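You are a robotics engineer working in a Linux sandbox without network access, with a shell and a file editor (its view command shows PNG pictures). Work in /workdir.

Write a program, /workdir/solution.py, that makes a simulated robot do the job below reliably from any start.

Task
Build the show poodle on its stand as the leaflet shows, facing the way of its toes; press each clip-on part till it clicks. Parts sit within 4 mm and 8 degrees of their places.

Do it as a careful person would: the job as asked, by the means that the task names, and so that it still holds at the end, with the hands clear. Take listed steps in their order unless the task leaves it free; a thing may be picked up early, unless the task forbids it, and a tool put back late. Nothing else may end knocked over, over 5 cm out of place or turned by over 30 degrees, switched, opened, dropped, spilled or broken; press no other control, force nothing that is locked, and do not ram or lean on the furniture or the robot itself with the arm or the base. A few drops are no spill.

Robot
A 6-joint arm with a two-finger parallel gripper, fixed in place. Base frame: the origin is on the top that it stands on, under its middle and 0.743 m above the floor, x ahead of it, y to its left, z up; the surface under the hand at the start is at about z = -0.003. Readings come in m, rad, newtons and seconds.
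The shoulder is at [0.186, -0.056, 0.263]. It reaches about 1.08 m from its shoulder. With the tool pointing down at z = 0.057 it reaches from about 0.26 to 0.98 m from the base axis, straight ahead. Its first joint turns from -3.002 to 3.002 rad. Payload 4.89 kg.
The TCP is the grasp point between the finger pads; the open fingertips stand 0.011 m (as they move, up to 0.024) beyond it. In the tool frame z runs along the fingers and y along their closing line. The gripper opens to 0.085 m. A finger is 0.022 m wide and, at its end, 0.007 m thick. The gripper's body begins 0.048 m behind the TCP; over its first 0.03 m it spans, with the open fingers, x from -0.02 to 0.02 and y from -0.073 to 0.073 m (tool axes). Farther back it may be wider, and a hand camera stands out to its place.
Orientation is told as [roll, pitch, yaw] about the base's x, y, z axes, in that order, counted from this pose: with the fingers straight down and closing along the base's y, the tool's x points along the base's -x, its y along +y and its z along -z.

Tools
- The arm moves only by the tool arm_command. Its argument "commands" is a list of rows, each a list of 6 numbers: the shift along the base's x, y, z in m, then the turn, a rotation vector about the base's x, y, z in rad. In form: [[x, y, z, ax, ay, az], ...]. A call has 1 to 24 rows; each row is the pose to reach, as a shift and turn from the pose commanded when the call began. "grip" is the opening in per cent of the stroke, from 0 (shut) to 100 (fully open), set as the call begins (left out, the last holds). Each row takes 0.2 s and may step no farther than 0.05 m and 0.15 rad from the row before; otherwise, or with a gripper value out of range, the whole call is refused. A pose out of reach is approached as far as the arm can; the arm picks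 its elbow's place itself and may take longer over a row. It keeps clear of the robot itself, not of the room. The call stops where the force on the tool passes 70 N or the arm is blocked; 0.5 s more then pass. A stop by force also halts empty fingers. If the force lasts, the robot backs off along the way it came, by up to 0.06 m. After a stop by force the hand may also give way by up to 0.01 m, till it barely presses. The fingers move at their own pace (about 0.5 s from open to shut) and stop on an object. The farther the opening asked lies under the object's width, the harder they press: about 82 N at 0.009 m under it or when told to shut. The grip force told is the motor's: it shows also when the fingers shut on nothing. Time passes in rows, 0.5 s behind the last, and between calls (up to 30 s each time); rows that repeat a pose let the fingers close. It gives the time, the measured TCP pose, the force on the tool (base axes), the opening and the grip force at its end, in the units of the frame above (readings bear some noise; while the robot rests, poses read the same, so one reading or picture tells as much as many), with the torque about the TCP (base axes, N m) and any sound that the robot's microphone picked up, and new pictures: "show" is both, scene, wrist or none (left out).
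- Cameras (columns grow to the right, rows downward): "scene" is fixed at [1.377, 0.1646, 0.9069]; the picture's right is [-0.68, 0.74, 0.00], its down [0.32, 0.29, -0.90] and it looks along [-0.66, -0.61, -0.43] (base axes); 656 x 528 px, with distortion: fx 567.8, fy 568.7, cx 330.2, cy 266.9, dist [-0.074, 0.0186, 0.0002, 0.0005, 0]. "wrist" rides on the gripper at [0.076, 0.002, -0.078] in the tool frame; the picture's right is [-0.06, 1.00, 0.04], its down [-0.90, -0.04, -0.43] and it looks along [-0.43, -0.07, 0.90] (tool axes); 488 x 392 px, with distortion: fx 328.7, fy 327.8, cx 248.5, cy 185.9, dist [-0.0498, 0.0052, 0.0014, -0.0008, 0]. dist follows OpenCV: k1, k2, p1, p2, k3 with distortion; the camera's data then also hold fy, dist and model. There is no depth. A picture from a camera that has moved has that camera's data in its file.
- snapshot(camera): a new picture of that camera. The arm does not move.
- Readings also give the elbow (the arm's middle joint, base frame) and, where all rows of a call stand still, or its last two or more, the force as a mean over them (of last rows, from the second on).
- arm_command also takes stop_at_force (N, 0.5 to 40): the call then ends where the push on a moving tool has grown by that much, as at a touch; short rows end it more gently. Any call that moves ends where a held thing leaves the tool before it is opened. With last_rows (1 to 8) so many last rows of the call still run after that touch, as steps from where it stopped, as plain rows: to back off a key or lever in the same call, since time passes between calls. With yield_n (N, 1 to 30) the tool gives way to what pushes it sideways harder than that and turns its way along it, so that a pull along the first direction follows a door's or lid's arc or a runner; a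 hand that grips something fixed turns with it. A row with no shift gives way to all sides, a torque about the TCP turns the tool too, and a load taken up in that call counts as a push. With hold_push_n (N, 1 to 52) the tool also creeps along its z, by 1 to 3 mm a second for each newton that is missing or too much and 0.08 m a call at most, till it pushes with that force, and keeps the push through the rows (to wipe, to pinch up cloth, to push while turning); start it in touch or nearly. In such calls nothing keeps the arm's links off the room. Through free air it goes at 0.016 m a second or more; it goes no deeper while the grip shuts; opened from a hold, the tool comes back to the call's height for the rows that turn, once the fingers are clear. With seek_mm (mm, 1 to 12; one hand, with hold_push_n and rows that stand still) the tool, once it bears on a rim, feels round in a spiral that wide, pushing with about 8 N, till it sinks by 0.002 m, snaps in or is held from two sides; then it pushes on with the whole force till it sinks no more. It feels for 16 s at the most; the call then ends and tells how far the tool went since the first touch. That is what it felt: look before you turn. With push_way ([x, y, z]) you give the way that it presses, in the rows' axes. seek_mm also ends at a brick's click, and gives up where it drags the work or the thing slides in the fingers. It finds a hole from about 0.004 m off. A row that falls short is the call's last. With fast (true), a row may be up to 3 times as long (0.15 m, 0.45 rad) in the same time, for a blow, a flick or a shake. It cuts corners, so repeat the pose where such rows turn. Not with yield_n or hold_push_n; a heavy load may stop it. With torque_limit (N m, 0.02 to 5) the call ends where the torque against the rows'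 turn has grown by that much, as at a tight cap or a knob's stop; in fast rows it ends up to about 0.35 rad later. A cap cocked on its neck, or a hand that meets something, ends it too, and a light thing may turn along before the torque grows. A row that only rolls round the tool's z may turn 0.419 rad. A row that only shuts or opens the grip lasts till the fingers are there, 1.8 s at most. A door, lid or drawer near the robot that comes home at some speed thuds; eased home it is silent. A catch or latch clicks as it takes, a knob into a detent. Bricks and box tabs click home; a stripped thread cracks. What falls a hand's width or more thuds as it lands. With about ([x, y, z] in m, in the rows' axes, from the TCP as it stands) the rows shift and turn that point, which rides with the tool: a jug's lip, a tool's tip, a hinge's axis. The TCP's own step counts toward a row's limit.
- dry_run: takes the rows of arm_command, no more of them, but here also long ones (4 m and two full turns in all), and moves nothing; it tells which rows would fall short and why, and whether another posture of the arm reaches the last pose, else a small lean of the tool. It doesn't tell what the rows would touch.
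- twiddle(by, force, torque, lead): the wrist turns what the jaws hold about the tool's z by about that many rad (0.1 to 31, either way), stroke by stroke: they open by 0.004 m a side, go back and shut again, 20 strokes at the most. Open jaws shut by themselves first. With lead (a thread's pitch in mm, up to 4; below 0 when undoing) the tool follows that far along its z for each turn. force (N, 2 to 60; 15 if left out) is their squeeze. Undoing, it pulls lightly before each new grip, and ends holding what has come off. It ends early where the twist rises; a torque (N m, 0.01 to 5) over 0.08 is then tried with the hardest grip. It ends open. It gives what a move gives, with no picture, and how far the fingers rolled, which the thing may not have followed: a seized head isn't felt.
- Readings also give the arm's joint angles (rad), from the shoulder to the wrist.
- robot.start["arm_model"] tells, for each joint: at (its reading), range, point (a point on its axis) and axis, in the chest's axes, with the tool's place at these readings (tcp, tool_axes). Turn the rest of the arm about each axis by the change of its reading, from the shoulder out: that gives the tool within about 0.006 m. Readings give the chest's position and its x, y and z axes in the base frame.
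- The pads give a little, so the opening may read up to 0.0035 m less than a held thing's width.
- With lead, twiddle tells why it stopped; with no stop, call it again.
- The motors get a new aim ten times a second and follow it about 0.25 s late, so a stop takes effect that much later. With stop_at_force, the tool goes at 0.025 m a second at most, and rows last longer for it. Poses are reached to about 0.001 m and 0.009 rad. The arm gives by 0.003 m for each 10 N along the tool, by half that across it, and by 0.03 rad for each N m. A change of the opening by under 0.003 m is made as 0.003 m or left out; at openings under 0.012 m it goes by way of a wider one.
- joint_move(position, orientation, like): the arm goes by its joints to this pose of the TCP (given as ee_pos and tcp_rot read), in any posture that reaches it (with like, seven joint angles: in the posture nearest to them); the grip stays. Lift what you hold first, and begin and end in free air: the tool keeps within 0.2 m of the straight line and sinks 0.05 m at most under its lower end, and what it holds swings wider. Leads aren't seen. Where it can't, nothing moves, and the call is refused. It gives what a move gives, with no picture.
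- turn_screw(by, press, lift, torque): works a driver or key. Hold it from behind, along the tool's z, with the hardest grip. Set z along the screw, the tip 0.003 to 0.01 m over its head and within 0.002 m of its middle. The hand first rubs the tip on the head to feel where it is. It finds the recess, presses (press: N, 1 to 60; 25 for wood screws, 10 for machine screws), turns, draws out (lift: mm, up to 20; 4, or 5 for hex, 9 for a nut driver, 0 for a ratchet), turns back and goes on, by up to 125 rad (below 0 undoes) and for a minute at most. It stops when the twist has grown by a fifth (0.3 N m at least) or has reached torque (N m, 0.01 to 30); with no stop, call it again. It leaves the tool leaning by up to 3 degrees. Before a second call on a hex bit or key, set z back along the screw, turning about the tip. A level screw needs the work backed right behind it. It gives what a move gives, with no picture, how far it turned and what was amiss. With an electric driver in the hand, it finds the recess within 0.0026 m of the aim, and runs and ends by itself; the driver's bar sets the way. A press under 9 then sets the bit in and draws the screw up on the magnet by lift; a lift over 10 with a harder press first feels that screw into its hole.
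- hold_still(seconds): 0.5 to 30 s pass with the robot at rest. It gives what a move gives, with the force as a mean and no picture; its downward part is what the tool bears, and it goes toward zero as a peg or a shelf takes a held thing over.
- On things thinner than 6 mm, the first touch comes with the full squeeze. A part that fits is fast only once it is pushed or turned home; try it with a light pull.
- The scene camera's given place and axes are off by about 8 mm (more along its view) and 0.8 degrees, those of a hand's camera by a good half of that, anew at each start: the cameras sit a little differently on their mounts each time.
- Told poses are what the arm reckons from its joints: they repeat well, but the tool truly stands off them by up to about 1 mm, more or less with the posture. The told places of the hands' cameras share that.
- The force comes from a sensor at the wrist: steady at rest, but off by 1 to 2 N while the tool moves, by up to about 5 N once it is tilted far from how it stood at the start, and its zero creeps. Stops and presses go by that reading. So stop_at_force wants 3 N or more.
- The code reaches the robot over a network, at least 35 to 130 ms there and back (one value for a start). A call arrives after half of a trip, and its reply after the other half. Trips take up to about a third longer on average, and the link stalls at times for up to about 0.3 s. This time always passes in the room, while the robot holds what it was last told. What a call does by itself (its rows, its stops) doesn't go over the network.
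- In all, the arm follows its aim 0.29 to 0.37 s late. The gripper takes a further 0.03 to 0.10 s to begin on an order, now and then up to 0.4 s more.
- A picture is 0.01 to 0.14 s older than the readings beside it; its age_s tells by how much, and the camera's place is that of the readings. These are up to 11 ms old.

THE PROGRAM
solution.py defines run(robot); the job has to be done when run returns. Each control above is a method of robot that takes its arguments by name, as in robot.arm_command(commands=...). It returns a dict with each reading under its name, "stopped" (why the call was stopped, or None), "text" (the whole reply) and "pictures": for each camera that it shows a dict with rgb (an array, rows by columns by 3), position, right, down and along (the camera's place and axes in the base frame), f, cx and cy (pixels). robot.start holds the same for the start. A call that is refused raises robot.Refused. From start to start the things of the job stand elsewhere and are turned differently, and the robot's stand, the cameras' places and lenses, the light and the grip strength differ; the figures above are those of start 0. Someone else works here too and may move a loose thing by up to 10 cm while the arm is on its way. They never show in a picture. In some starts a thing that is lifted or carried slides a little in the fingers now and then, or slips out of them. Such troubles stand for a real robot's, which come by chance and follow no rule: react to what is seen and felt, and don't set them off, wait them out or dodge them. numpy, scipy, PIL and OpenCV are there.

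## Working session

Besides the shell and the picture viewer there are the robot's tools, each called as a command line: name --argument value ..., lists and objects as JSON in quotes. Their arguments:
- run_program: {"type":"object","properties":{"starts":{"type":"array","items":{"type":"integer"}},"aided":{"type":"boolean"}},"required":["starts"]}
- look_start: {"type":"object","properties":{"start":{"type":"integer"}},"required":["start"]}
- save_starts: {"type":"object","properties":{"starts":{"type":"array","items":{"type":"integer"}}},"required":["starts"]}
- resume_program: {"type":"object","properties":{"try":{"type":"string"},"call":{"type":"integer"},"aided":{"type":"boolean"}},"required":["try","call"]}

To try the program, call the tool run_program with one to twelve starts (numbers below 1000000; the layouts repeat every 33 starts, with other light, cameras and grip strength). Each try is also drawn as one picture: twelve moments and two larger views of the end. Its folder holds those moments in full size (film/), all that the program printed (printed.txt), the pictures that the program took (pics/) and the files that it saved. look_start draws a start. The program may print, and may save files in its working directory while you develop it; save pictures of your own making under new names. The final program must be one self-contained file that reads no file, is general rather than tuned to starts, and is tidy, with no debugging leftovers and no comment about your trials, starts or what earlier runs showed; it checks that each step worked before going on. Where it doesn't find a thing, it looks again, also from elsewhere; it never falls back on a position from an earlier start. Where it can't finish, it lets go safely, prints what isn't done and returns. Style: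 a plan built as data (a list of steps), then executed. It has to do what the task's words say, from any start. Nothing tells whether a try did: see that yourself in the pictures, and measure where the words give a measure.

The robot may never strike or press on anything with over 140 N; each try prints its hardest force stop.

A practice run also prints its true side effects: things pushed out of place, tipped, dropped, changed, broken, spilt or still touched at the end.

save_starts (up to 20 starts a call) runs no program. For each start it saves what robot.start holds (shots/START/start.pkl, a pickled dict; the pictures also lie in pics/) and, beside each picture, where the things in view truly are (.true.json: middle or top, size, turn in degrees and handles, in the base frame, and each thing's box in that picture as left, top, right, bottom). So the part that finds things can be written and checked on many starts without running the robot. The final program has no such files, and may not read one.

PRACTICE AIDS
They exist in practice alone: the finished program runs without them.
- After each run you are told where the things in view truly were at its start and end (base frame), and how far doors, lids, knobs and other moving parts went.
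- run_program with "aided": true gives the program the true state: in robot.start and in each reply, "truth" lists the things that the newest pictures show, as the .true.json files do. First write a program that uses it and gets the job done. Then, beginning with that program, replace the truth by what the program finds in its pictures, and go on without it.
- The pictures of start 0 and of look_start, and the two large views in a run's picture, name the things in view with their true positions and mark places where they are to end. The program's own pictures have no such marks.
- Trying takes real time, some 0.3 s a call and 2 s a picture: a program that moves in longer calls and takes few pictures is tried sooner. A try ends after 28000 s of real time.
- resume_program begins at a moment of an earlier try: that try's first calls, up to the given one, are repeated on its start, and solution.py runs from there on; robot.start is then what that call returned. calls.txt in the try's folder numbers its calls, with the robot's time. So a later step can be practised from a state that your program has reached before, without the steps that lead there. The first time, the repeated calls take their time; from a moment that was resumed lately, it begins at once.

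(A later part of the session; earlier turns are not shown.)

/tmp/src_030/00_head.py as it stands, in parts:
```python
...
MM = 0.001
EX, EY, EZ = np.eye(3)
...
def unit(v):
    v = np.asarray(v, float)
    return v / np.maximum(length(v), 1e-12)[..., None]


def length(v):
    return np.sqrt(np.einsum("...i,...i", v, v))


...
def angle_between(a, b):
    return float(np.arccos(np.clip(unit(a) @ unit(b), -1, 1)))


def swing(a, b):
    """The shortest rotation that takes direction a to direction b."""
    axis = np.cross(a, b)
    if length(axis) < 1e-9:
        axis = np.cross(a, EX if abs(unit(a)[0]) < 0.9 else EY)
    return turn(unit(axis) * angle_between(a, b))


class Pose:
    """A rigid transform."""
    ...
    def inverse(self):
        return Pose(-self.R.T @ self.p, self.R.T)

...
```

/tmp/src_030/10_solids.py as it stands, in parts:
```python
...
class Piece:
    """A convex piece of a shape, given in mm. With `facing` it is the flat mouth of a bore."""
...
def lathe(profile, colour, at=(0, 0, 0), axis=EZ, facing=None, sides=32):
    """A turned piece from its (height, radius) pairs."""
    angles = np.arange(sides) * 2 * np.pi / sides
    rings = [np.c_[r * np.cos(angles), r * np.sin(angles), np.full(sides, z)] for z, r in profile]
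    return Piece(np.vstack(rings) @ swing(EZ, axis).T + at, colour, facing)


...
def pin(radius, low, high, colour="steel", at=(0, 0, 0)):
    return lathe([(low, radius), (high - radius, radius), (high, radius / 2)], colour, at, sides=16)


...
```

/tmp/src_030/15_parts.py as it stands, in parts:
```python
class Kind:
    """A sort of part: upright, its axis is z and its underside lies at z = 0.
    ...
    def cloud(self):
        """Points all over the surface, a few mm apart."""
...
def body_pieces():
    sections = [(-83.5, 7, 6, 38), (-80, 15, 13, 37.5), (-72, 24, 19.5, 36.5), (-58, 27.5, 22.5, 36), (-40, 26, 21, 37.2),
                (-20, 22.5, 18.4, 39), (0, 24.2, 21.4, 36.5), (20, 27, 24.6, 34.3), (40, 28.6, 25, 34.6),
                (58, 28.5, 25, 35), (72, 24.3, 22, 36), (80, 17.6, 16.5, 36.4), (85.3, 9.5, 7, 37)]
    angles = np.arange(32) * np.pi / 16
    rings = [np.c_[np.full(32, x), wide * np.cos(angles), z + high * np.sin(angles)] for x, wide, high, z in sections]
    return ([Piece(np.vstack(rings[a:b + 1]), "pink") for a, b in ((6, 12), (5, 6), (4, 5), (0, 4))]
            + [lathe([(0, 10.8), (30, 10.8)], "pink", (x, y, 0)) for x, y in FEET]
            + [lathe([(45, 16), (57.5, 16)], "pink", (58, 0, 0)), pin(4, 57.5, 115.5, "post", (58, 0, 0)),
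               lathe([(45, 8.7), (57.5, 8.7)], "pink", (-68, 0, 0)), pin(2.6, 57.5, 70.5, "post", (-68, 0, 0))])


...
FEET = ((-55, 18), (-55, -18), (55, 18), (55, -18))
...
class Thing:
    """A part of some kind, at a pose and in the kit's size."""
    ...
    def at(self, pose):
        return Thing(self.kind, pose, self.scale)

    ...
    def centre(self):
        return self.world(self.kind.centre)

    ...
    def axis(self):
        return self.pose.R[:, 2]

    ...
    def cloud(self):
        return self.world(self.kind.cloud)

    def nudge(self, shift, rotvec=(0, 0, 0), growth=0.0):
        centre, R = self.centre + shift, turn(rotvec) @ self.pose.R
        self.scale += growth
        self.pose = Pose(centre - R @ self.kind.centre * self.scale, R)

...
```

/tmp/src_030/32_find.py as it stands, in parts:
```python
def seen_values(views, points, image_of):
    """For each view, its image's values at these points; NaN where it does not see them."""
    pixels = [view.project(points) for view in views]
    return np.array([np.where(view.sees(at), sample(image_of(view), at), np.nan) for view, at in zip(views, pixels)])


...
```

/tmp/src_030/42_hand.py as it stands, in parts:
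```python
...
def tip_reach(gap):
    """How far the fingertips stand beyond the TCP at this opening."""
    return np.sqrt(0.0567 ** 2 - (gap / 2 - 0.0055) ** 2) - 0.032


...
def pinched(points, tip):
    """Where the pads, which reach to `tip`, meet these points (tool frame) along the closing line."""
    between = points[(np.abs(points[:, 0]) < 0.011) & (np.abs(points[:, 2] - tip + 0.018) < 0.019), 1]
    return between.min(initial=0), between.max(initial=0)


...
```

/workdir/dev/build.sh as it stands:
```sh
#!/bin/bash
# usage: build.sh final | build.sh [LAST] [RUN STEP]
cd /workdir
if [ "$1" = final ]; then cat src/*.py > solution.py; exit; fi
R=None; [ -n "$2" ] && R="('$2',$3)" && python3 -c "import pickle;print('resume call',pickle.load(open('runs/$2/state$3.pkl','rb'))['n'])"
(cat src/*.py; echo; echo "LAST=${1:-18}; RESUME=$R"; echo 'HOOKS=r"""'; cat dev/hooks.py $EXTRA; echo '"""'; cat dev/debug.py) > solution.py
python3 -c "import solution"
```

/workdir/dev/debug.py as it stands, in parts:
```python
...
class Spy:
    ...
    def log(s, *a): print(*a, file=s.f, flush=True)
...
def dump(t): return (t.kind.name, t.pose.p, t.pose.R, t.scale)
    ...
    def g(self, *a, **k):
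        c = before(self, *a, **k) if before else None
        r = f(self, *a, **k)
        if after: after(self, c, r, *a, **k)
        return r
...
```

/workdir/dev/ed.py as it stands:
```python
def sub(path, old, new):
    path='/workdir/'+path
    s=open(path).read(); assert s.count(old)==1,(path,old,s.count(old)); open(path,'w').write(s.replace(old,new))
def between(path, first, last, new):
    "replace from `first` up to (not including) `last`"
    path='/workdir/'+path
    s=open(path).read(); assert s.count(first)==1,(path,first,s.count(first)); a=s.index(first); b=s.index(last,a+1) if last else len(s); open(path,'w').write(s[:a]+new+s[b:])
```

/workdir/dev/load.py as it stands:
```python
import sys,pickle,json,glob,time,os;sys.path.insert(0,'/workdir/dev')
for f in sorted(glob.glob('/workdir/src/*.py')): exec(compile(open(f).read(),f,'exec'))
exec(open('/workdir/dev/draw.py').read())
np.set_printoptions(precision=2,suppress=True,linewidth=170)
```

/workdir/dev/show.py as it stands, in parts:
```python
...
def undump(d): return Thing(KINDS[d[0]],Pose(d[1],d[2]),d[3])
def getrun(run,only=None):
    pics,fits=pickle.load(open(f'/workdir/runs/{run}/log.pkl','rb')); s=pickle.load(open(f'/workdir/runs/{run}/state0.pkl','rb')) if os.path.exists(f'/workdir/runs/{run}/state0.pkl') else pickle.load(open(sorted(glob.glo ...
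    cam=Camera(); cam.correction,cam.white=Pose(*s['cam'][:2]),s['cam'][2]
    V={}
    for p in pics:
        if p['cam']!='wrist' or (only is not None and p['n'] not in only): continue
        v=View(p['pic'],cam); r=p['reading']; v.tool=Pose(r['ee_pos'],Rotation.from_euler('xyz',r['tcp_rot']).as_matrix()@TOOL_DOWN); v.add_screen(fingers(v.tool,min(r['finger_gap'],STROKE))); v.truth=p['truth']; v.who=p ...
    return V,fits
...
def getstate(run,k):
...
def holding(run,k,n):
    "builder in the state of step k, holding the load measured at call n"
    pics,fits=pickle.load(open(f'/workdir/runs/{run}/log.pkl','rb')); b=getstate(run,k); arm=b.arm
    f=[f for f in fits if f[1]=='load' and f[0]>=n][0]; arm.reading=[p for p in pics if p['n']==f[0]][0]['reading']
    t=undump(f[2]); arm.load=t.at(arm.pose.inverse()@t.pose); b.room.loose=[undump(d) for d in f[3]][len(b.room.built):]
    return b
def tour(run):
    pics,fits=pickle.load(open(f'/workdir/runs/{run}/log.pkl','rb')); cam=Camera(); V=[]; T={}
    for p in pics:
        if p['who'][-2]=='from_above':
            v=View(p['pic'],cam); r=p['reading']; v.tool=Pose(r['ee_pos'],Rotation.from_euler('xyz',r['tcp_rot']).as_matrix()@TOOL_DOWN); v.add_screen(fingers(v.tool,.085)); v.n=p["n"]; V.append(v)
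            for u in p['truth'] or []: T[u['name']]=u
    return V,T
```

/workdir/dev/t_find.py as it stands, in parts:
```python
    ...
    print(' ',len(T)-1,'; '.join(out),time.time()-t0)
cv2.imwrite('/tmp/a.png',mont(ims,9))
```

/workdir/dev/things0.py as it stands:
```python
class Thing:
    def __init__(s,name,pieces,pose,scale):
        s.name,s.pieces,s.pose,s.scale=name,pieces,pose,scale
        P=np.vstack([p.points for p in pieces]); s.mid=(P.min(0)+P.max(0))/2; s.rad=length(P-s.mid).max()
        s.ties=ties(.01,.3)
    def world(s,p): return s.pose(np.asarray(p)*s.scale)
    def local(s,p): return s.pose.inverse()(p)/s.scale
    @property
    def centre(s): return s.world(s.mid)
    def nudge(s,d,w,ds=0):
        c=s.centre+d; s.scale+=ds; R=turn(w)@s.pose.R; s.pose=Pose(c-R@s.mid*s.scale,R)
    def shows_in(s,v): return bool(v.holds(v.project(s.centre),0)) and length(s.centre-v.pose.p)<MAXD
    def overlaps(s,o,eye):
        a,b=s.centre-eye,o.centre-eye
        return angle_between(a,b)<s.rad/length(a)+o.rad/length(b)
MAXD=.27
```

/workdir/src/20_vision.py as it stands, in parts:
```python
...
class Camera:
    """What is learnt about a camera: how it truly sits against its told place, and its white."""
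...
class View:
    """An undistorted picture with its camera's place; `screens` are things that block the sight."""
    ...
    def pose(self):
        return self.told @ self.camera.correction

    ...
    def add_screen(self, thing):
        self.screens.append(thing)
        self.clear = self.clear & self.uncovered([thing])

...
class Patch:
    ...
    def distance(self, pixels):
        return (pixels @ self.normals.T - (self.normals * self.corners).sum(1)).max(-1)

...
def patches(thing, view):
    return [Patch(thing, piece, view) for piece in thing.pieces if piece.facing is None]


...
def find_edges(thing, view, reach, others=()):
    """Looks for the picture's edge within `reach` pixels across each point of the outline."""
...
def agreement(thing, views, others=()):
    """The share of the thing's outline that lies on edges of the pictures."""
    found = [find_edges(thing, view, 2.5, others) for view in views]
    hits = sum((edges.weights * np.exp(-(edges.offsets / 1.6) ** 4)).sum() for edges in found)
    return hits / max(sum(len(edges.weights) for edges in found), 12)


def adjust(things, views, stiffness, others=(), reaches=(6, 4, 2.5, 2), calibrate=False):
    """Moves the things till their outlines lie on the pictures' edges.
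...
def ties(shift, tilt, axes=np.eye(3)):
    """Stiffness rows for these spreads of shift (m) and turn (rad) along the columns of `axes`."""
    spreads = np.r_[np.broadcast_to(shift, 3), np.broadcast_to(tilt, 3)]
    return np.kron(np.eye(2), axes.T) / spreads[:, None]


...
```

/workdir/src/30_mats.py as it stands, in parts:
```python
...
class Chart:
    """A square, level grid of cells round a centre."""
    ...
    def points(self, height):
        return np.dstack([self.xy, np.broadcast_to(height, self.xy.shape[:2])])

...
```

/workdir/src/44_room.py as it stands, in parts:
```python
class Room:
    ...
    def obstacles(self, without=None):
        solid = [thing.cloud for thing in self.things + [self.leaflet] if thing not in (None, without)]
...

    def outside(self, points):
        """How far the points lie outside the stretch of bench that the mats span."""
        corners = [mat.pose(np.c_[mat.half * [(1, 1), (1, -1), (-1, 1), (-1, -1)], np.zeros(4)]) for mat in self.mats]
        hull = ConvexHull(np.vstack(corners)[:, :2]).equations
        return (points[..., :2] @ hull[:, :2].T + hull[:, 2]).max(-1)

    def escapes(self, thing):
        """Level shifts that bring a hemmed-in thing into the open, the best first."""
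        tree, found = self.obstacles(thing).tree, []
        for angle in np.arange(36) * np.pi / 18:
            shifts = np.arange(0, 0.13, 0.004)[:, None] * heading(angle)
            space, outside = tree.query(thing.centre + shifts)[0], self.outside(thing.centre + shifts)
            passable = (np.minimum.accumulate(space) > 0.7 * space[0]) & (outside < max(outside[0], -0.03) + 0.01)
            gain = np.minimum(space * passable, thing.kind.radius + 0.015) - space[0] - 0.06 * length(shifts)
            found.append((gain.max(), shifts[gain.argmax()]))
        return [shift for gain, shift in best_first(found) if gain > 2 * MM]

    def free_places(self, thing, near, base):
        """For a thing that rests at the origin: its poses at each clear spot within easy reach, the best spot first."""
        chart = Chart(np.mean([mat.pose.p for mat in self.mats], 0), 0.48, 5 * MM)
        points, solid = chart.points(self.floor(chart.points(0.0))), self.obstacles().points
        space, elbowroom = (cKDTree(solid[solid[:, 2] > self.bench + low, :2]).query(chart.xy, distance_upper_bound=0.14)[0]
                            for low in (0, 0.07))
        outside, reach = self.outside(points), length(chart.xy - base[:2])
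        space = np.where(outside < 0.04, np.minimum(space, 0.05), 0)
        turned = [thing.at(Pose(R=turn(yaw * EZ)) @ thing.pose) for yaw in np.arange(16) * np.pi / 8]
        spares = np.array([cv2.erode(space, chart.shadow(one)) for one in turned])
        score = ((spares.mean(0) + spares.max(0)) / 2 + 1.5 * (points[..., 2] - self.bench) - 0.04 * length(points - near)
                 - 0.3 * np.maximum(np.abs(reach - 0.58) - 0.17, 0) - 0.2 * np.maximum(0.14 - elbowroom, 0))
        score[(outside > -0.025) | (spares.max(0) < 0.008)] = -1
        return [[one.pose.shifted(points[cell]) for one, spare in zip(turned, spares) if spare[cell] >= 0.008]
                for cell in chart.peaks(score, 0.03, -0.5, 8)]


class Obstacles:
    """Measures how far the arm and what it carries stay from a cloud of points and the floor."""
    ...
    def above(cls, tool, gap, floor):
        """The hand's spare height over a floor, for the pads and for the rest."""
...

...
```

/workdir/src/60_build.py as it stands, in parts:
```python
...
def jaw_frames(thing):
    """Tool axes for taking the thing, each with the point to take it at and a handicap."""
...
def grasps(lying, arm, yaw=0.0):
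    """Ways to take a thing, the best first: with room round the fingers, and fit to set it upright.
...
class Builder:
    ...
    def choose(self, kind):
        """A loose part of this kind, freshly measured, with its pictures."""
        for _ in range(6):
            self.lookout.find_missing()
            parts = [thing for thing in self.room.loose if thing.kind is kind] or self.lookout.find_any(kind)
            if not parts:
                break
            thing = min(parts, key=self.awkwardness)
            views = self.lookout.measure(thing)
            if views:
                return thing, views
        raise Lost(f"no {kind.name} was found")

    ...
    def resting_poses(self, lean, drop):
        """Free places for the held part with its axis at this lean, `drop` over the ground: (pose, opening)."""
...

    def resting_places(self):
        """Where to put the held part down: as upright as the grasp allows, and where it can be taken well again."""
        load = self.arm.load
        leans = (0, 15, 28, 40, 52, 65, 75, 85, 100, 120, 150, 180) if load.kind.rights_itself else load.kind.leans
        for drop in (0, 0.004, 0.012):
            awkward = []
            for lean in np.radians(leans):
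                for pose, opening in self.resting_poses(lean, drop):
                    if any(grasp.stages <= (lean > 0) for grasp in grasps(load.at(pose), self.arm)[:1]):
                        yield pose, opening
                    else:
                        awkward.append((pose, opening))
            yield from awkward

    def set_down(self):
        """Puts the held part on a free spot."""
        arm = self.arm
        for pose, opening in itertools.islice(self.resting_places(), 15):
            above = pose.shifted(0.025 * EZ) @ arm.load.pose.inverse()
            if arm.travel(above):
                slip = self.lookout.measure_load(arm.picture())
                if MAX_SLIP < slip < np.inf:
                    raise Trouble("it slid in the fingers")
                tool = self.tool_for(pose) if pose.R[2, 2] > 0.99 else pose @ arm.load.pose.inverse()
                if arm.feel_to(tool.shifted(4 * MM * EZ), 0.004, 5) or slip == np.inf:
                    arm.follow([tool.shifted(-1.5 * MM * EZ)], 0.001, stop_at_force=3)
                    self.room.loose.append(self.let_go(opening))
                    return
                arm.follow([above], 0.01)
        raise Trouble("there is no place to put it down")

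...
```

```bash
cd /workdir && cat > /tmp/rb.py <<'E'
__name__='x'; exec(open('/workdir/dev/show.py').read())
pics,fits=pickle.load(open('/workdir/runs/033_start30/log.pkl','rb'))
ns=[f[0] for f in fits if f[1]=='load'][0:6:2]
for n in ns:
    b=holding('033_start30',8,n); print(n,'slant',np.degrees(angle_between(b.arm.load.axis,-EZ)),b.arm.gap)
    for lean in (15,22,28,34,40,46,52,65):
        P=list(b.resting_poses(np.radians(lean),0))
        print(lean,len(P),[(p.p*1e3).round() for p,o in P[:3]],[round(np.degrees(angle_between(p.R[:,2],EZ))) for p,o in P[:3]], [round(o*1e3) for p,o in P[:1]])
        load=b.arm.load; level=EZ - load.axis[2] * load.axis
        up = np.cos(np.radians(lean)) * load.axis - np.sin(np.radians(lean)) * unit(level) * np.copysign(1, level[2])
        rest = load.at(Pose(R=swing(up, EZ) @ load.pose.R)); rest.nudge(-np.r_[rest.centre[:2], rest.cloud[:, 2].min()])
        print('    above',np.array(Obstacles.above(rest.pose@load.pose.inverse(),b.arm.gap+.012,lambda p:0))*1e3)
E
python3 /tmp/rb.py
```

```text
612 slant 119.09235530470103 0.0421
15 0 [] [] []
    above [  2.89 -86.36]
22 0 [] [] []
    above [  6.5  -49.91]
28 0 [] [] []
    above [  9.51 -32.85]
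34 0 [] [] []
    above [ 11.22 -23.38]
40 0 [] [] []
    above [ 12.53 -15.85]
46 0 [] [] []
    above [13.71 -8.19]
52 0 [] [] []
    above [14.73 -0.48]
65 1 [array([ 654., -250.,   29.])] [65] [54]
    above [16.37 15.98]
639 slant 101.28670733149785 0.0387
15 0 [] [] []
    above [  4.88 -31.94]
22 0 [] [] []
    above [  6.44 -23.07]
28 0 [] [] []
    above [  7.7 -15.3]
34 0 [] [] []
    above [ 8.88 -7.42]
40 0 [] [] []
    above [9.95 0.51]
46 0 [] [] []
    above [10.91  8.39]
52 1 [array([ 646., -249.,   16.])] [52] [53]
    above [11.75 15.14]
65 1 [array([ 650., -254.,   19.])] [65] [53]
    above [13.1  19.64]
667 slant 91.0855947304207 0.0377
15 0 [] [] []
    above [  4.47 -22.1 ]
22 0 [] [] []
    above [  7.01 -11.79]
28 0 [] [] []
    above [ 9.1  -2.86]
34 0 [] [] []
    above [11.08  6.06]
40 0 [] [] []
    above [12.95 14.86]
46 1 [array([ 643., -247.,   15.])] [46] [53]
    above [14.66 19.1 ]
52 1 [array([ 646., -249.,   17.])] [52] [53]
    above [16.22 22.1 ]
65 2 [array([ 809., -289.,   29.]), array([ 650., -259.,   20.])] [65, 65] [53]
    above [18.94 27.68]
```

```bash
cd /workdir && python3 - <<'E'
__name__='x'; exec(open('/workdir/dev/show.py').read())
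ims=[]
for r in ['031_start%d'%k for k in (2,3,4,20,24,27,30,32)]+['029_start%d'%k for k in (10,16,18,21)]:
    b=getstate(r,0); V,T=tour(r); st=b.room.built[0]
    V.append(View(b.arm.robot.start['pictures']['scene'],Camera()))
    for v in V: v.add_screen(b.room.leaflet)
    ch=Chart(st.centre,0.75,4*MM); P=ch.points(b.room.bench)
    im=np.dstack([np.nan_to_num(np.nanmedian(seen_values(V,P,lambda v:v.rgb[...,c].copy()),0)) for c in (2,1,0)]).clip(0,255).astype(np.uint8)
    o=b.room.outside(P); im[np.abs(o)<.002]=(0,0,255); im[np.abs(o-.08)<.002]=(255,0,0); im[np.abs(length(ch.xy-b.arm.linkage.base[:2])-.075)<.003]=(0,255,0)
    im=im[::-1].copy(); cv2.putText(im,r,(3,14),0,.5,(0,255,255)); ims.append(im)
cv2.imwrite('/tmp/a.png',np.vstack([np.hstack(ims[k:k+4]) for k in (0,4,8)]))
E
```

```text
<stdin>:8: RuntimeWarning: All-NaN slice encountered
```

View /tmp/a.png

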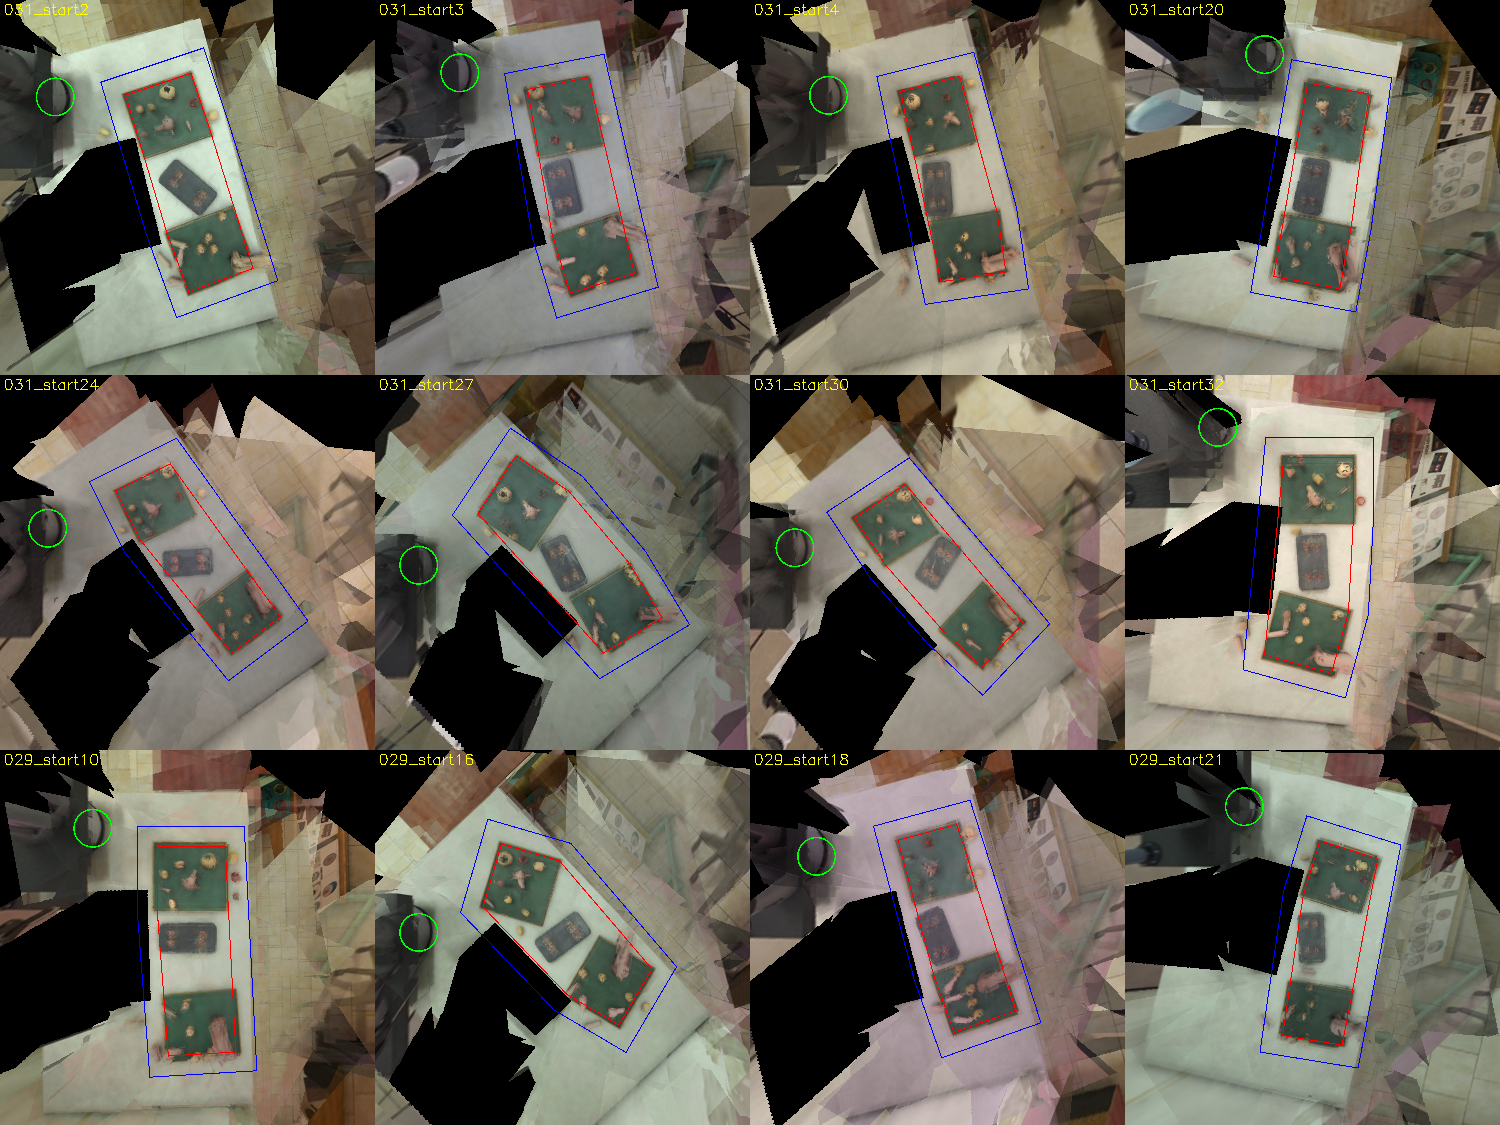

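```bash
cd /workdir && grep -n "pic look\|pic pick" runs/033_start30/trace.txt | head -24 | awk '{printf "%s %s; ",$2,$4}'; python3 dev/show.py 033_start30 /tmp/a.png $(grep "pic look" runs/033_start30/trace.txt | awk '{print substr($1,2)}' | sed -n '4p;5p;6p;8p'); cat dev/fitshape.py | head -60
```

```text
#596 look; #599 look; #603 look; #607 pick; #624 look; #627 look; #630 look; #634 pick; #650 look; #653 look; #656 look; #660 pick; #678 look; #682 look; #685 look; #690 pick; #694 look; #698 look; #701 look; #704 look; #708 look; #711 look; #714 look; #718 look; import sys,pickle,json;sys.path.insert(0,'dev')
for f in ['src/00_head.py','src/10_solids.py','src/20_vision.py','dev/things0.py','dev/draw.py']: exec(open(f).read())
from scipy.optimize import least_squares
np.set_printoptions(precision=2,suppress=True,linewidth=170)
def stand(q):
    hx,hy,rc,th,r0,z1,r1,z2,r2,pt,r3,tr,tx,ty,tx2,tz=q
    P=[joined([lathe([(0,rc),(th,rc)],'plate',(a*(hx-rc),b*(hy-rc),0)) for a in(-1,1) for b in(-1,1)])]
    for x,y in [(55,18),(55,-18),(-55,18),(-55,-18)]:
        P+=[lathe([(th,r0),(z1,r1),(z2,r2),(pt,r3)],'pink',(x,y,0)),pin(3,pt,80.5,at=(x,y,0))]
        P+=[ball(tr,tr,tz,'pink',at=(x+dx,y+dy,0),rings=7) for dx,dy in [(tx,0),(tx2,ty),(tx2,-ty)]]
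    return P
def loft(st):
    a=np.arange(32)*np.pi/16
    return Piece(np.vstack([np.c_[np.full(32,x),w*np.cos(a),z+h*np.sin(a)] for x,w,h,z in st]),'pink')
def body(q):
    xs=[q[0],-80,-72,-58,-40,-20,0,20,40,58,72,80,q[1]];st=list(zip(xs,q[2:15],q[15:28],q[28:41]));lr,nx,nr,nz,tx,tr,tz=q[41:]
    P=[loft(st[i:i+2]) for i in range(12)]
    P+=[lathe([(0,lr),(30,lr)],'pink',(x,s*18,0)) for x in(55,-55) for s in(-1,1)]
    P+=[lathe([(45,nr),(nz,nr)],'pink',(nx,0,0)),pin(4,nz,115,at=(58,0,0)),lathe([(45,tr),(tz,tr)],'pink',(tx,0,0)),pin(2.6,tz,tz+13,at=(-68,0,0))]
    return P
def head(q):
    r0,z1,r1,z2,r2,z3,r3,top,r4,mz,m0,m1,ml,by,bw,bt=q
    return [lathe([(0,r0),(z1,r1),(z2,r2),(z3,r3),(top,r4)],'pink'),lathe([(10,m0),(ml,m1)],'pink',(0,0,mz),EX),block((-bw,bw),(-by,by),(0,bt),'pink'),pin(2.6,top,51.4),pin(2.6,bt,20,at=(0,36,0)),pin(2.6,bt,20,at=(0,-36,0)),ball(4,4,mz+3,'steel',at=(ml+1,0,0))]
S={
'ankle cuff':(lambda q:[ball(q[0],q[1],14,'yellow',0,28),mouth(q[2],28,1),mouth(q[2],0,-1)],[16,16,3.5]),
'poodle neck':(lambda q:[lathe([(0,q[0]),(42,q[1])],'pink'),mouth(q[2],42,1),mouth(q[2],0,-1)],[11,11,4.5]),
'mane ring':(lambda q:[ball(q[0],q[1],11,'yellow',0,22),mouth(q[2],22,1),mouth(q[2],0,-1)],[28,13,11.5]),
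'model collar':(lambda q:[lathe([(0,q[0]),(q[1],q[0])],'red'),mouth(q[2],q[1],1),mouth(q[2],0,-1)],[16.5,11,11.5]),
'topknot':(lambda q:[ball(q[0],q[1],28-q[1],'yellow',0)],[21,16]),
'poodle ear':(lambda q:[ball(q[0],q[1],q[2]-q[1],'yellow',0),mouth(3,0,-1)],[11.7,21,38]),
'foreleg':(lambda q:[lathe([(0,q[0]),(q[1],q[2])],'pink'),lathe([(q[1],q[2]),(q[3],q[4]),(q[5],q[6])],'pink'),pin(q[7],q[5],q[8],'pink'),mouth(q[9],0,-1)],[8.5,25,8.5,58,11,64,9,3,74,3.5]),
'hind leg':(lambda q:[lathe([(0,q[0]),(q[1],q[2])],'pink'),lathe([(q[1],q[2]),(q[10],q[11]),(q[3],q[4]),(q[5],q[6])],'pink'),pin(q[7],q[5],q[8],'pink'),mouth(q[9],0,-1)],[8.5,27,8.5,57,16.5,64,11,3,74,3.5,44,15]),
'poodle tail':(lambda q:[lathe([(0,q[0]),(q[4],q[5]),(q[1],q[2])],'pink'),pin(2.6,q[1],q[1]+10),mouth(q[3],0,-1)],[7,36,5,3,15,6.6]),
'poodle head':(head,[15,9,21,20,23,32,20,40,12,15,13,8.5,52,41,5,4]),
'poodle body':(body,[-84,84, 8,16,23,27.5,25,22,24,26.5,28,28,23,16,8, 7,13,19,22,20,18,19,22,23,23,19,13,7, 35,35,35,35,36,37,36,34,34,34,34,34,34, 11,58,16,58,-68,8,57]),
'poodle stand':(stand,[105,55,15,12,13,20,13.5,27,11,30,9,5.4,15.6,7,13,17]),
}
MAXD=.3
if __name__=='__main__':
    L=pickle.load(open('runs/005_start0/log.pkl','rb'))
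    cam=Camera();cam.white=np.array([1.02,1.02,.96])
    V=[View(r['pictures']['wrist'],cam) for n,r in L[:36]]
    V+=[View(l[1],cam) for l in pickle.load(open('runs/006_start0/log.pkl','rb')) if l[0] in('stand','poodle head','poodle body')]
    tr={}
    for n,r in L:
        for t in r['truth']: tr[(t['name'],tuple(t['centre']))]=t
    for n,r in pickle.load(open('runs/004_start0/log.pkl','rb')):
        for t in r['truth']: tr[(t['name'],tuple(t['centre']))]=t
    tr=list(tr.values())
    for t in tr[16:]: print(t)
    if not any(t['name']=='topknot' for t in tr): tr.append(dict(name='topknot',centre=[0.445, -0.265, 0.018],tilt=0,yaw=0))
    if not any(t['name']=='poodle tail' for t in tr): tr.append(dict(name='poodle tail',centre=[0.366, -0.186, 0.011],tilt=90,yaw=0))
    st=pickle.load(open('shots/0/start.pkl','rb'));mount=Pose(st['ee_pos'],TOOL_DOWN).inverse()@View(st['pictures']['wrist'],cam).told
    for v in V: v.screens=[Thing('f',[Piece([(x,s*y,z) for x in(-15,15) for y,z in[(38,16),(56,16),(38,-60),(85,-60),(85,-30)]],'steel') for s in(-1,1)],v.told@mount.inverse(),1)]
    ends={(0.192,-0.648):(6,(1185-960,35),(1063-960,288)),(0.159,-0.793):(9,(272,135),(38,190)),(0.322,-0.319):(18,(85,170),(230,185)),(0.366,-0.186):(30,(112,110),(212,252))}
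    T=[]
    for t in tr:
        if t['name'] not in S: continue
        b,q=S[t['name']];R=turn(EZ*np.radians(t['yaw']))
        if t['tilt']>30:
```

View /tmp/a.png

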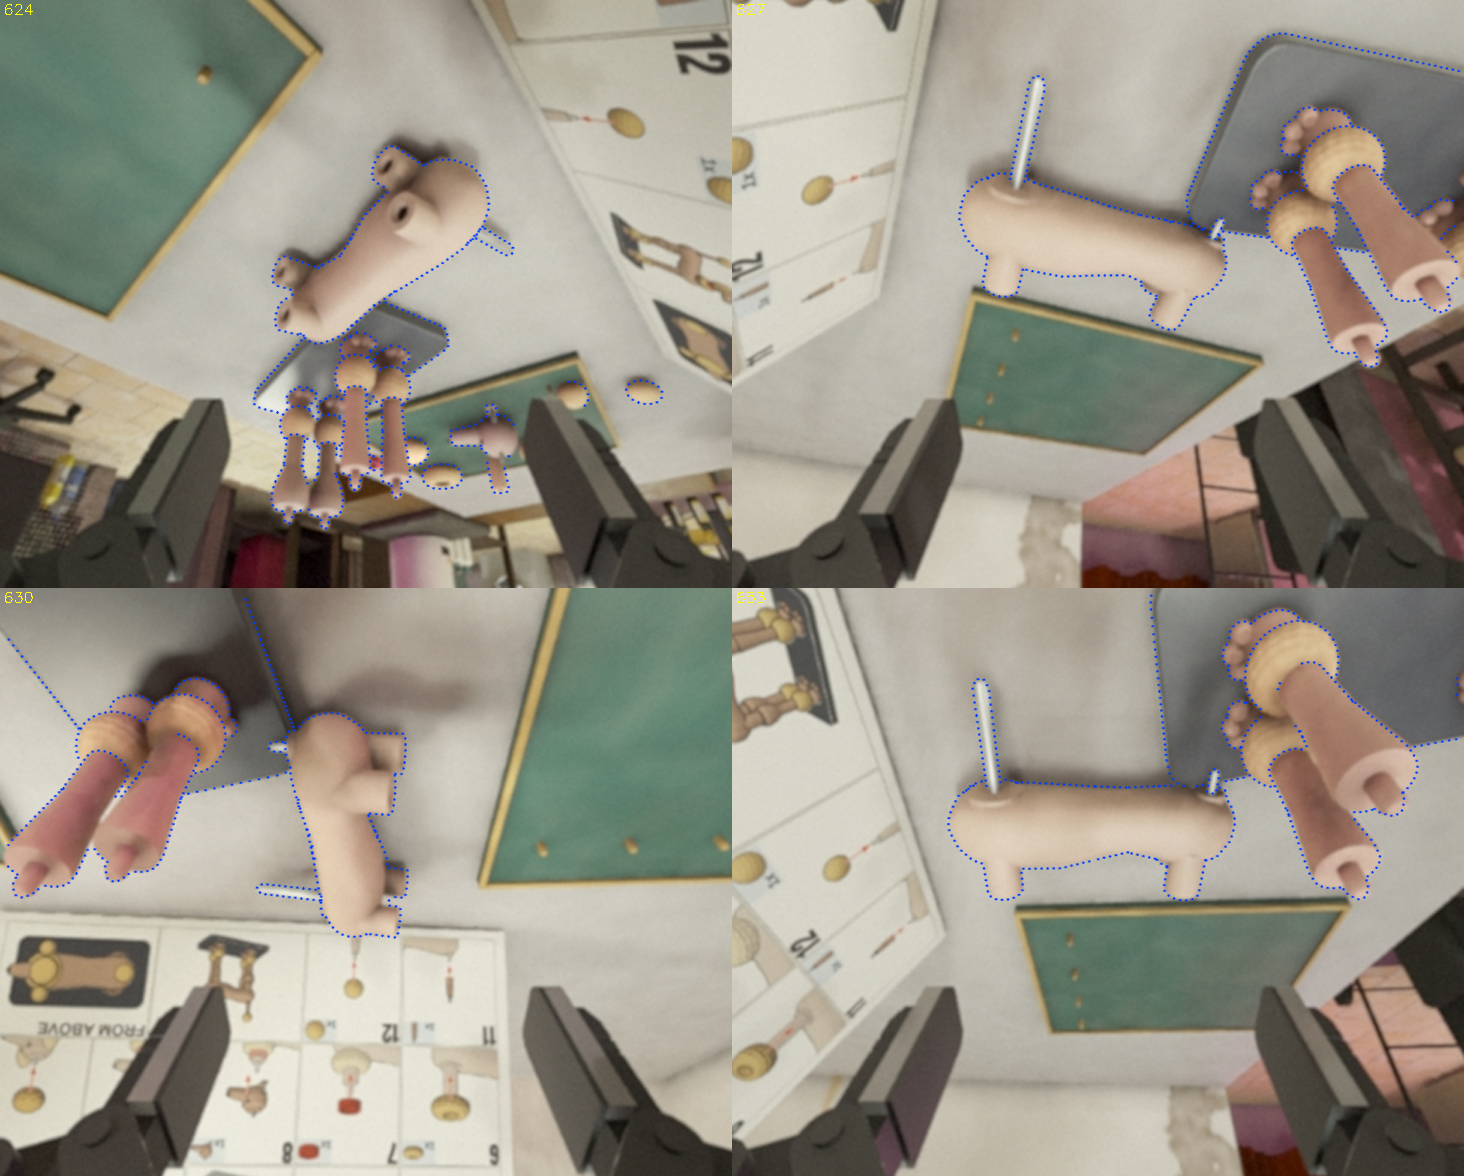

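```bash
cd /workdir && cat > /tmp/fb.py <<'E'
__name__='x'; exec(open('/workdir/dev/show.py').read())
from scipy.optimize import least_squares
np.set_printoptions(precision=1,suppress=True,linewidth=170)
sec=np.array([(-83.5, 7, 6, 38), (-80, 15, 13, 37.5), (-72, 24, 19.5, 36.5), (-58, 27.5, 22.5, 36), (-40, 26, 21, 37.2),
                (-20, 22.5, 18.4, 39), (0, 24.2, 21.4, 36.5), (20, 27, 24.6, 34.3), (40, 28.6, 25, 34.6),
                (58, 28.5, 25, 35), (72, 24.3, 22, 36), (80, 17.6, 16.5, 36.4), (85.3, 9.5, 7, 37)])
q0=np.r_[sec[:,1:].ravel(),sec[0,0],sec[-1,0],10.8,16,8.7,4,115.5,70.5]
def build(q):
    s=np.c_[sec[:,0],q[:39].reshape(-1,3)]; s[0,0],s[-1,0],lr,nr,tr,pr,pt,tt=q[39:]
    angles = np.arange(32) * np.pi / 16
    rings = [np.c_[np.full(32, x), wide * np.cos(angles), z + high * np.sin(angles)] for x, wide, high, z in s]
    return Kind('body',[Piece(np.vstack(rings[a:a + 2]), "pink") for a in range(12)]
            + [lathe([(0, lr), (30, lr)], "pink", (x, y, 0)) for x, y in FEET]
            + [lathe([(45, nr), (57.5, nr)], "pink", (58, 0, 0)), pin(pr, 57.5, pt, "post", (58, 0, 0)),
               lathe([(45, tr), (57.5, tr)], "pink", (-68, 0, 0)), pin(2.6, 57.5, tt, "post", (-68, 0, 0))])
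sets=[]
for run,cnt in [('033_start30',5),('031_start25',2),('031_start2',1),('031_start3',1),('031_start24',1),('031_start27',1),('031_start32',1),('029_start10',1)]:
    pics,fits=pickle.load(open(f'/workdir/runs/{run}/log.pkl','rb'))
    F=[f for f in fits if f[1] in('measure','seated') and f[2][0]=='body']; F=[f for f in F if f[1]=='measure'][:cnt]+[f for f in F if f[1]=='seated']
    N=[[p['n'] for p in pics if p['n']<=f[0]][-2:]+([p['n'] for p in pics if p['n']>f[0]][:1] if f[1]=='measure' else []) for f in F]
    del pics
    V,_=getrun(run,sum(N,[]))
    sets+=[(undump(f[2]),[undump(d) for d in f[3]],[V[n] for n in ns]) for f,ns in zip(F,N)]
print('before',[round(agreement(t,v,o),2) for t,o,v in sets])
q=q0.copy()
for it,reach in enumerate((5,4,3,2.5)):
    K=build(q); obs=[]
    for j,(t,o,vs) in enumerate(sets):
        t=Thing(K,t.pose,t.scale); adjust([t],vs,ties(.3*MM,.02),o,(reach,2.5)); sets[j]=(t,o,vs)
        for v in vs:
            e=find_edges(t,v,reach,o); k=np.flatnonzero(e.weights>.5)[::2]; obs.append((t,v,e.pixels[k]))
    def res(q):
        K=build(q); r=[np.min([p.distance(px) for p in patches(Thing(K,t.pose,t.scale),v)],0) for t,v,px in obs if len(px)]
        return np.concatenate(r+[(q-q0)*.4])
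    q=least_squares(res,q,loss='soft_l1',f_scale=.6,diff_step=4e-3,max_nfev=3).x
    print(it,[round(agreement(Thing(build(q),t.pose,t.scale),v,o),2) for t,o,v in sets],flush=True)
print(np.c_[sec,q[:39].reshape(-1,3)],q[39:])
pickle.dump(q,open('/tmp/fb.pkl','wb'))
E
time python3 /tmp/fb.py 2>&1 | sed 's/np.float64//g'
```

```text
before [(0.64), (0.64), (0.57), (0.6), (0.71), (0.78), (0.85), (0.79), (0.83), (0.81), (0.82), (0.81), (0.83), (0.74), (0.88), (0.82), (0.77), (0.78), (0.78), (0.83)]
0 [(0.67), (0.73), (0.69), (0.73), (0.78), (0.79), (0.86), (0.76), (0.81), (0.81), (0.75), (0.8), (0.81), (0.69), (0.87), (0.81), (0.76), (0.78), (0.78), (0.81)]
1 [(0.69), (0.76), (0.69), (0.73), (0.76), (0.79), (0.86), (0.77), (0.82), (0.8), (0.76), (0.82), (0.8), (0.72), (0.88), (0.81), (0.78), (0.78), (0.81), (0.84)]
2 [(0.7), (0.76), (0.69), (0.73), (0.77), (0.8), (0.87), (0.77), (0.81), (0.8), (0.76), (0.82), (0.8), (0.72), (0.88), (0.81), (0.78), (0.78), (0.81), (0.84)]
3 [(0.69), (0.76), (0.69), (0.72), (0.77), (0.8), (0.87), (0.77), (0.82), (0.8), (0.76), (0.82), (0.8), (0.72), (0.88), (0.81), (0.78), (0.78), (0.81), (0.84)]
[[-83.5   7.    6.   38.    3.7  -1.3  44.4]
 [-80.   15.   13.   37.5  15.4  12.5  37.5]
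 [-72.   24.   19.5  36.5  22.8  20.5  36.1]
 [-58.   27.5  22.5  36.   25.3   5.4  48.5]
 [-40.   26.   21.   37.2  25.7  20.4  37.1]
 [-20.   22.5  18.4  39.   22.8  17.6  38.2]
 [  0.   24.2  21.4  36.5  24.3  19.9  36.3]
 [ 20.   27.   24.6  34.3  27.4  22.5  34.4]
 [ 40.   28.6  25.   34.6  28.6  23.7  34.2]
 [ 58.   28.5  25.   35.   28.2  22.1  37.4]
 [ 72.   24.3  22.   36.   24.5  21.2  35.8]
 [ 80.   17.6  16.5  36.4  18.2  14.1  36.7]
 [ 85.3   9.5   7.   37.    9.9   8.2  37. ]] [-83.9  84.9  10.7  14.7   7.2   3.8 115.4  70.1]
real	0m31.172s
user	0m31.201s
sys	0m0.768s
```

```bash
cd /workdir && python3 - <<'E'
exec(open('/workdir/dev/ed.py').read())
between('src/15_parts.py','    sections = [','    angles = np.arange(32) * np.pi / 16','''    sections = [(-83.5, 7, 6, 38), (-80, 15.3, 12.7, 37.5), (-72, 23.5, 19.8, 36.3), (-58, 27.3, 22, 36),
                (-40, 25.8, 20.4, 37.1), (-20, 22.7, 17.6, 38.2), (0, 24.3, 19.9, 36.3), (20, 27.3, 22.5, 34.4),
                (40, 28.6, 23.7, 34.2), (58, 28.3, 23.7, 35), (72, 24.4, 21.2, 35.8), (80, 18, 15, 36.6),
                (85.1, 9.7, 7.5, 37)]
''')
sub('src/15_parts.py','lathe([(45, 16), (57.5, 16)], "pink", (58, 0, 0)), pin(4, 57.5','lathe([(45, 15), (57.5, 15)], "pink", (58, 0, 0)), pin(3.9, 57.5')
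sub('src/15_parts.py','[(45, 8.7), (57.5, 8.7)]','[(45, 8), (57.5, 8)]')
between('src/44_room.py','    def outside(self','    def escapes','''    def outside(self, points, stretch=0.0):
        """How far the points lie outside the part of the bench that the mats span, with `stretch` added at its ends."""
        corners = [mat.pose(np.c_[mat.half * [(1, 1), (1, -1), (-1, 1), (-1, -1)], np.zeros(4)])
                   + stretch * unit(mat.pose.p - other.pose.p) for mat, other in itertools.permutations(self.mats)]
        hull = ConvexHull(np.vstack(corners)[:, :2]).equations
        return (points[..., :2] @ hull[:, :2].T + hull[:, 2]).max(-1)

''')
sub('src/44_room.py','''        outside, reach = self.outside(points), length(chart.xy - base[:2])
''','''        outside, reach = self.outside(points, 0.12 if thing.kind.jaws else 0), length(chart.xy - base[:2])
''')
sub('src/44_room.py','0), 0.48, 5 * MM)','0), 0.62, 5 * MM)')
sub('src/44_room.py','space = np.where(outside < 0.04, np.minimum(space, 0.05), 0)','space = np.where((outside < 0.04) & (reach > 0.2), np.minimum(space, 0.05), 0)')
between('src/60_build.py','    def resting_places(self','    def set_down','''    def resting_places(self):
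        """Where to put the held part down: as upright as the grasp allows, and where it can be taken well again."""
        load, kind = self.arm.load, self.arm.load.kind
        leans = (0, 15, 25, 32, 37, 44, 52, 65, 75, 85, 100, 120, 150, 180) if kind.rights_itself else kind.leans
        for drop in (0, 0.004, 0.012):
            awkward = []
            for lean in np.radians(leans):
                for pose, opening in self.resting_poses(lean, drop):
                    rolls_on = kind.tumbles and lean > 0
                    if rolls_on or any(grasp.stages <= (lean > 0) for grasp in grasps(load.at(pose), self.arm)[:1]):
                        yield pose, opening
                    else:
                        awkward.append((pose, opening))
            yield from awkward

''')
E
sed -i 's/^for it,reach in enumerate((5,4,3,2.5)):/sys.exit()\n&/' /tmp/fb.py; sed -i "s/^print('before'/for t,o,v in sets: adjust([t],v,ties(2*MM,.03),o,(4,2.5,2))\n&/" /tmp/fb.py; python3 /tmp/fb.py | sed 's/np.float64//g'; python3 /tmp/rb.py | grep -v above
```

```text
before [(0.69), (0.77), (0.68), (0.69), (0.78), (0.78), (0.88), (0.8), (0.85), (0.82), (0.79), (0.83), (0.81), (0.73), (0.87), (0.81), (0.8), (0.79), (0.78), (0.84)]
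612 slant 119.09235530470103 0.0421
15 0 [] [] []
22 0 [] [] []
28 0 [] [] []
34 0 [] [] []
40 0 [] [] []
46 0 [] [] []
52 0 [] [] []
65 3 [array([419., 250.,  29.]), array([ 654., -250.,   29.]), array([ 936., -385.,   29.])] [65, 65, 65] [52]
639 slant 101.28670733149785 0.0387
15 0 [] [] []
22 0 [] [] []
28 0 [] [] []
34 0 [] [] []
40 3 [array([400., 276.,  12.]), array([351., 307.,  12.]), array([340., 299.,  12.])] [40, 40, 40] [50]
46 2 [array([365., 316.,  14.]), array([352., 307.,  14.])] [46, 46] [50]
52 4 [array([373., 324.,  16.]), array([360., 315.,  16.]), array([ 646., -249.,   16.])] [52, 52, 52] [50]
65 5 [array([ 650., -254.,   19.]), array([386., 340.,  19.]), array([370., 330.,  19.])] [65, 65, 65] [50]
667 slant 91.0855947304207 0.0377
15 0 [] [] []
22 0 [] [] []
28 0 [] [] []
34 2 [array([353., 303.,  10.]), array([343., 296.,  10.])] [34, 34] [50]
40 3 [array([361., 312.,  13.]), array([350., 304.,  13.]), array([ 945., -401.,   13.])] [40, 40, 40] [50]
46 4 [array([365., 316.,  15.]), array([408., 253.,  15.]), array([ 885., -479.,   15.])] [46, 46, 46] [50]
52 4 [array([358., 314.,  17.]), array([ 646., -249.,   17.]), array([ 883., -476.,   17.])] [52, 52, 52] [50]
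65 5 [array([ 809., -289.,   29.]), array([425., 251.,  20.]), array([371., 330.,  20.])] [65, 65, 65] [50]
```

```bash
cd /workdir && python3 - <<'E'
__name__='x'; exec(open('/workdir/dev/show.py').read())
b=getstate('033_start30',8); t=b.room.loose[-1]; print(t.kind.name)
for yaw in (0,1,2,3,4,5):
    u=t.at(Pose(t.pose.p,t.pose.R)); u.nudge(np.array([.37,.33,0])-t.centre*[1,1,0],yaw*EZ); b.room.loose[-1]=u
    G=grasps(u,b.arm); print(len(G),['m%.1f w%.0f sl%.0f s%d'%(g.merit,g.width*1e3,np.degrees(angle_between(g.tool.R[:,2],-u.axis)),g.stages) for g in G[:4]], sorted({round(np.degrees(angle_between(g.tool.R[:,2],-u.axis))) for g in G})[:3])
obst=b.room.obstacles(u)
for R,point,h in jaw_frames(u):
    if abs(R[:,2]@u.pose.R[:,0])<.05 and R[2,1]>=0:
        local=(u.cloud-point)@R
        print(round(np.degrees(angle_between(R[:,2],-u.axis))),[(np.array(pinched(local,d*MM))*1e3).round(1).tolist()+[round(1e3*obst.above(Pose(point+R[:,2]*(d*MM-tip_reach(.042)),R),.05,lambda p:b.room.bench)[0],1)] for d in (9,3.5,1.5)])
E
```

```text
body
182 ['m-7.7 w42 sl63 s2', 'm-7.8 w41 sl72 s2', 'm-7.8 w42 sl63 s2', 'm-7.9 w41 sl72 s2'] [63, 64, 65]
149 ['m-7.7 w42 sl63 s2', 'm-7.8 w41 sl72 s2', 'm-8.1 w41 sl72 s2', 'm-8.2 w41 sl72 s2'] [63, 64, 65]
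174 ['m-7.7 w42 sl63 s2', 'm-7.8 w41 sl72 s2', 'm-7.9 w42 sl63 s2', 'm-8.0 w41 sl72 s2'] [63, 64, 65]
179 ['m-7.7 w42 sl63 s2', 'm-7.8 w42 sl63 s2', 'm-7.8 w41 sl72 s2', 'm-7.8 w41 sl72 s2'] [63, 64, 65]
158 ['m-7.6 w42 sl63 s2', 'm-7.7 w41 sl72 s2', 'm-8.0 w41 sl72 s2', 'm-8.0 w42 sl63 s2'] [63, 64, 65]
170 ['m-7.6 w42 sl63 s2', 'm-7.7 w41 sl72 s2', 'm-7.9 w42 sl63 s2', 'm-8.0 w41 sl72 s2'] [63, 64, 65]
103 [[-19.5, 20.7, np.float64(17.5)], [-19.5, 20.6, np.float64(23.0)], [-19.5, 20.6, np.float64(25.0)]]
92 [[-19.3, 20.7, np.float64(11.1)], [-19.3, 20.7, np.float64(16.5)], [-19.3, 20.7, np.float64(18.5)]]
80 [[-19.4, 20.4, np.float64(5.3)], [-19.4, 20.4, np.float64(10.4)], [-19.4, 20.4, np.float64(12.2)]]
72 [[-19.6, 21.0, np.float64(1.4)], [-19.6, 21.0, np.float64(6.1)], [-19.6, 21.0, np.float64(7.8)]]
63 [[-20.2, 21.6, np.float64(-1.9)], [-20.2, 21.6, np.float64(2.3)], [-19.9, 21.6, np.float64(3.8)]]
103 [[-20.7, 19.5, np.float64(17.5)], [-20.6, 19.5, np.float64(23.0)], [-20.6, 19.5, np.float64(25.0)]]
115 [[-21.3, 20.0, np.float64(11.1)], [-21.3, 20.0, np.float64(16.5)], [-21.2, 20.0, np.float64(18.5)]]
126 [[-21.9, 21.0, np.float64(5.3)], [-21.9, 21.0, np.float64(10.4)], [-21.9, 21.0, np.float64(12.2)]]
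135 [[-22.3, 21.7, np.float64(1.4)], [-22.2, 21.7, np.float64(6.1)], [-21.7, 21.7, np.float64(7.8)]]
143 [[-22.8, 22.3, np.float64(-1.9)], [-22.7, 22.3, np.float64(2.3)], [-22.7, 22.3, np.float64(3.8)]]
```

```bash
cd /workdir && dev/build.sh 9 x30 8
```

```text
resume call 592
```

resume_program --try "031_start30" --call 592 --aided true

```text
start 30: the program ran to its end; ended at 1198 s after 122 calls; force stops 0; side effects: none; picture: runs/034_start30/film.png
truly, at the start (base frame, m): poodle stand middle [0.633, -0.057, 0.032], turned -123.0 degrees; ankle cuff middle [0.959, -0.393, 0.008], turned 130.0 degrees; ankle cuff middle [0.895, -0.368, 0.015], turned -113.0 degrees; ankle cuff middle [0.869, -0.467, 0.008], turned 77.0 degrees; ankle cuff middle [0.738, -0.304, 0.015], turned -43.0 degrees; poodle body middle [0.879, -0.253, 0.056], turned -51.0 degrees; poodle neck middle [0.434, 0.169, 0.022], turned 66.0 degrees; mane ring middle [0.501, 0.206, 0.012], turned -134.0 degrees; model collar middle [0.6, 0.187, 0.0], turned 21.0 degrees; foreleg middle [0.771, -0.373, 0.012], turned -34.0 degrees; foreleg middle [0.639, -0.432, 0.004], turned 15.0 degrees; hind leg middle [0.823, -0.44, 0.037], turned 56.0 degrees; hind leg middle [0.689, -0.451, 0.008], turned 44.0 degrees; poodle head middle [0.479, 0.052, 0.026], turned 18.0 degrees; poodle ear middle [0.336, -0.023, 0.006], turned 158.0 degrees; poodle ear middle [0.408, 0.112, 0.013], turned -3.0 degrees
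truly, at the end (base frame, m): poodle stand middle [0.632, -0.056, 0.032], turned -122.0 degrees; ankle cuff middle [0.619, -0.109, 0.038], turned -102.0 degrees; ankle cuff middle [0.591, -0.091, 0.038], turned 175.0 degrees; ankle cuff middle [0.645, -0.004, 0.038], turned 70.0 degrees; ankle cuff middle [0.673, -0.022, 0.038], turned -39.0 degrees; poodle body middle [0.631, -0.057, 0.163], turned -122.0 degrees; poodle neck middle [0.434, 0.169, 0.022], turned 66.0 degrees; mane ring middle [0.501, 0.206, 0.012], turned -134.0 degrees; model collar middle [0.6, 0.187, 0.0], turned 21.0 degrees; foreleg middle [0.59, -0.091, 0.086], turned 139.0 degrees; hind leg middle [0.674, -0.022, 0.086], turned 18.0 degrees; hind leg middle [0.645, -0.004, 0.086], turned 126.0 degrees; poodle head middle [0.479, 0.052, 0.026], turned 18.0 degrees; poodle ear middle [0.336, -0.023, 0.006], turned 158.0 degrees; poodle ear middle [0.408, 0.112, 0.013], turned -3.0 degrees; topknot middle [0.552, 0.11, 0.015], turned -23.0 degrees
Not done: cut short
```

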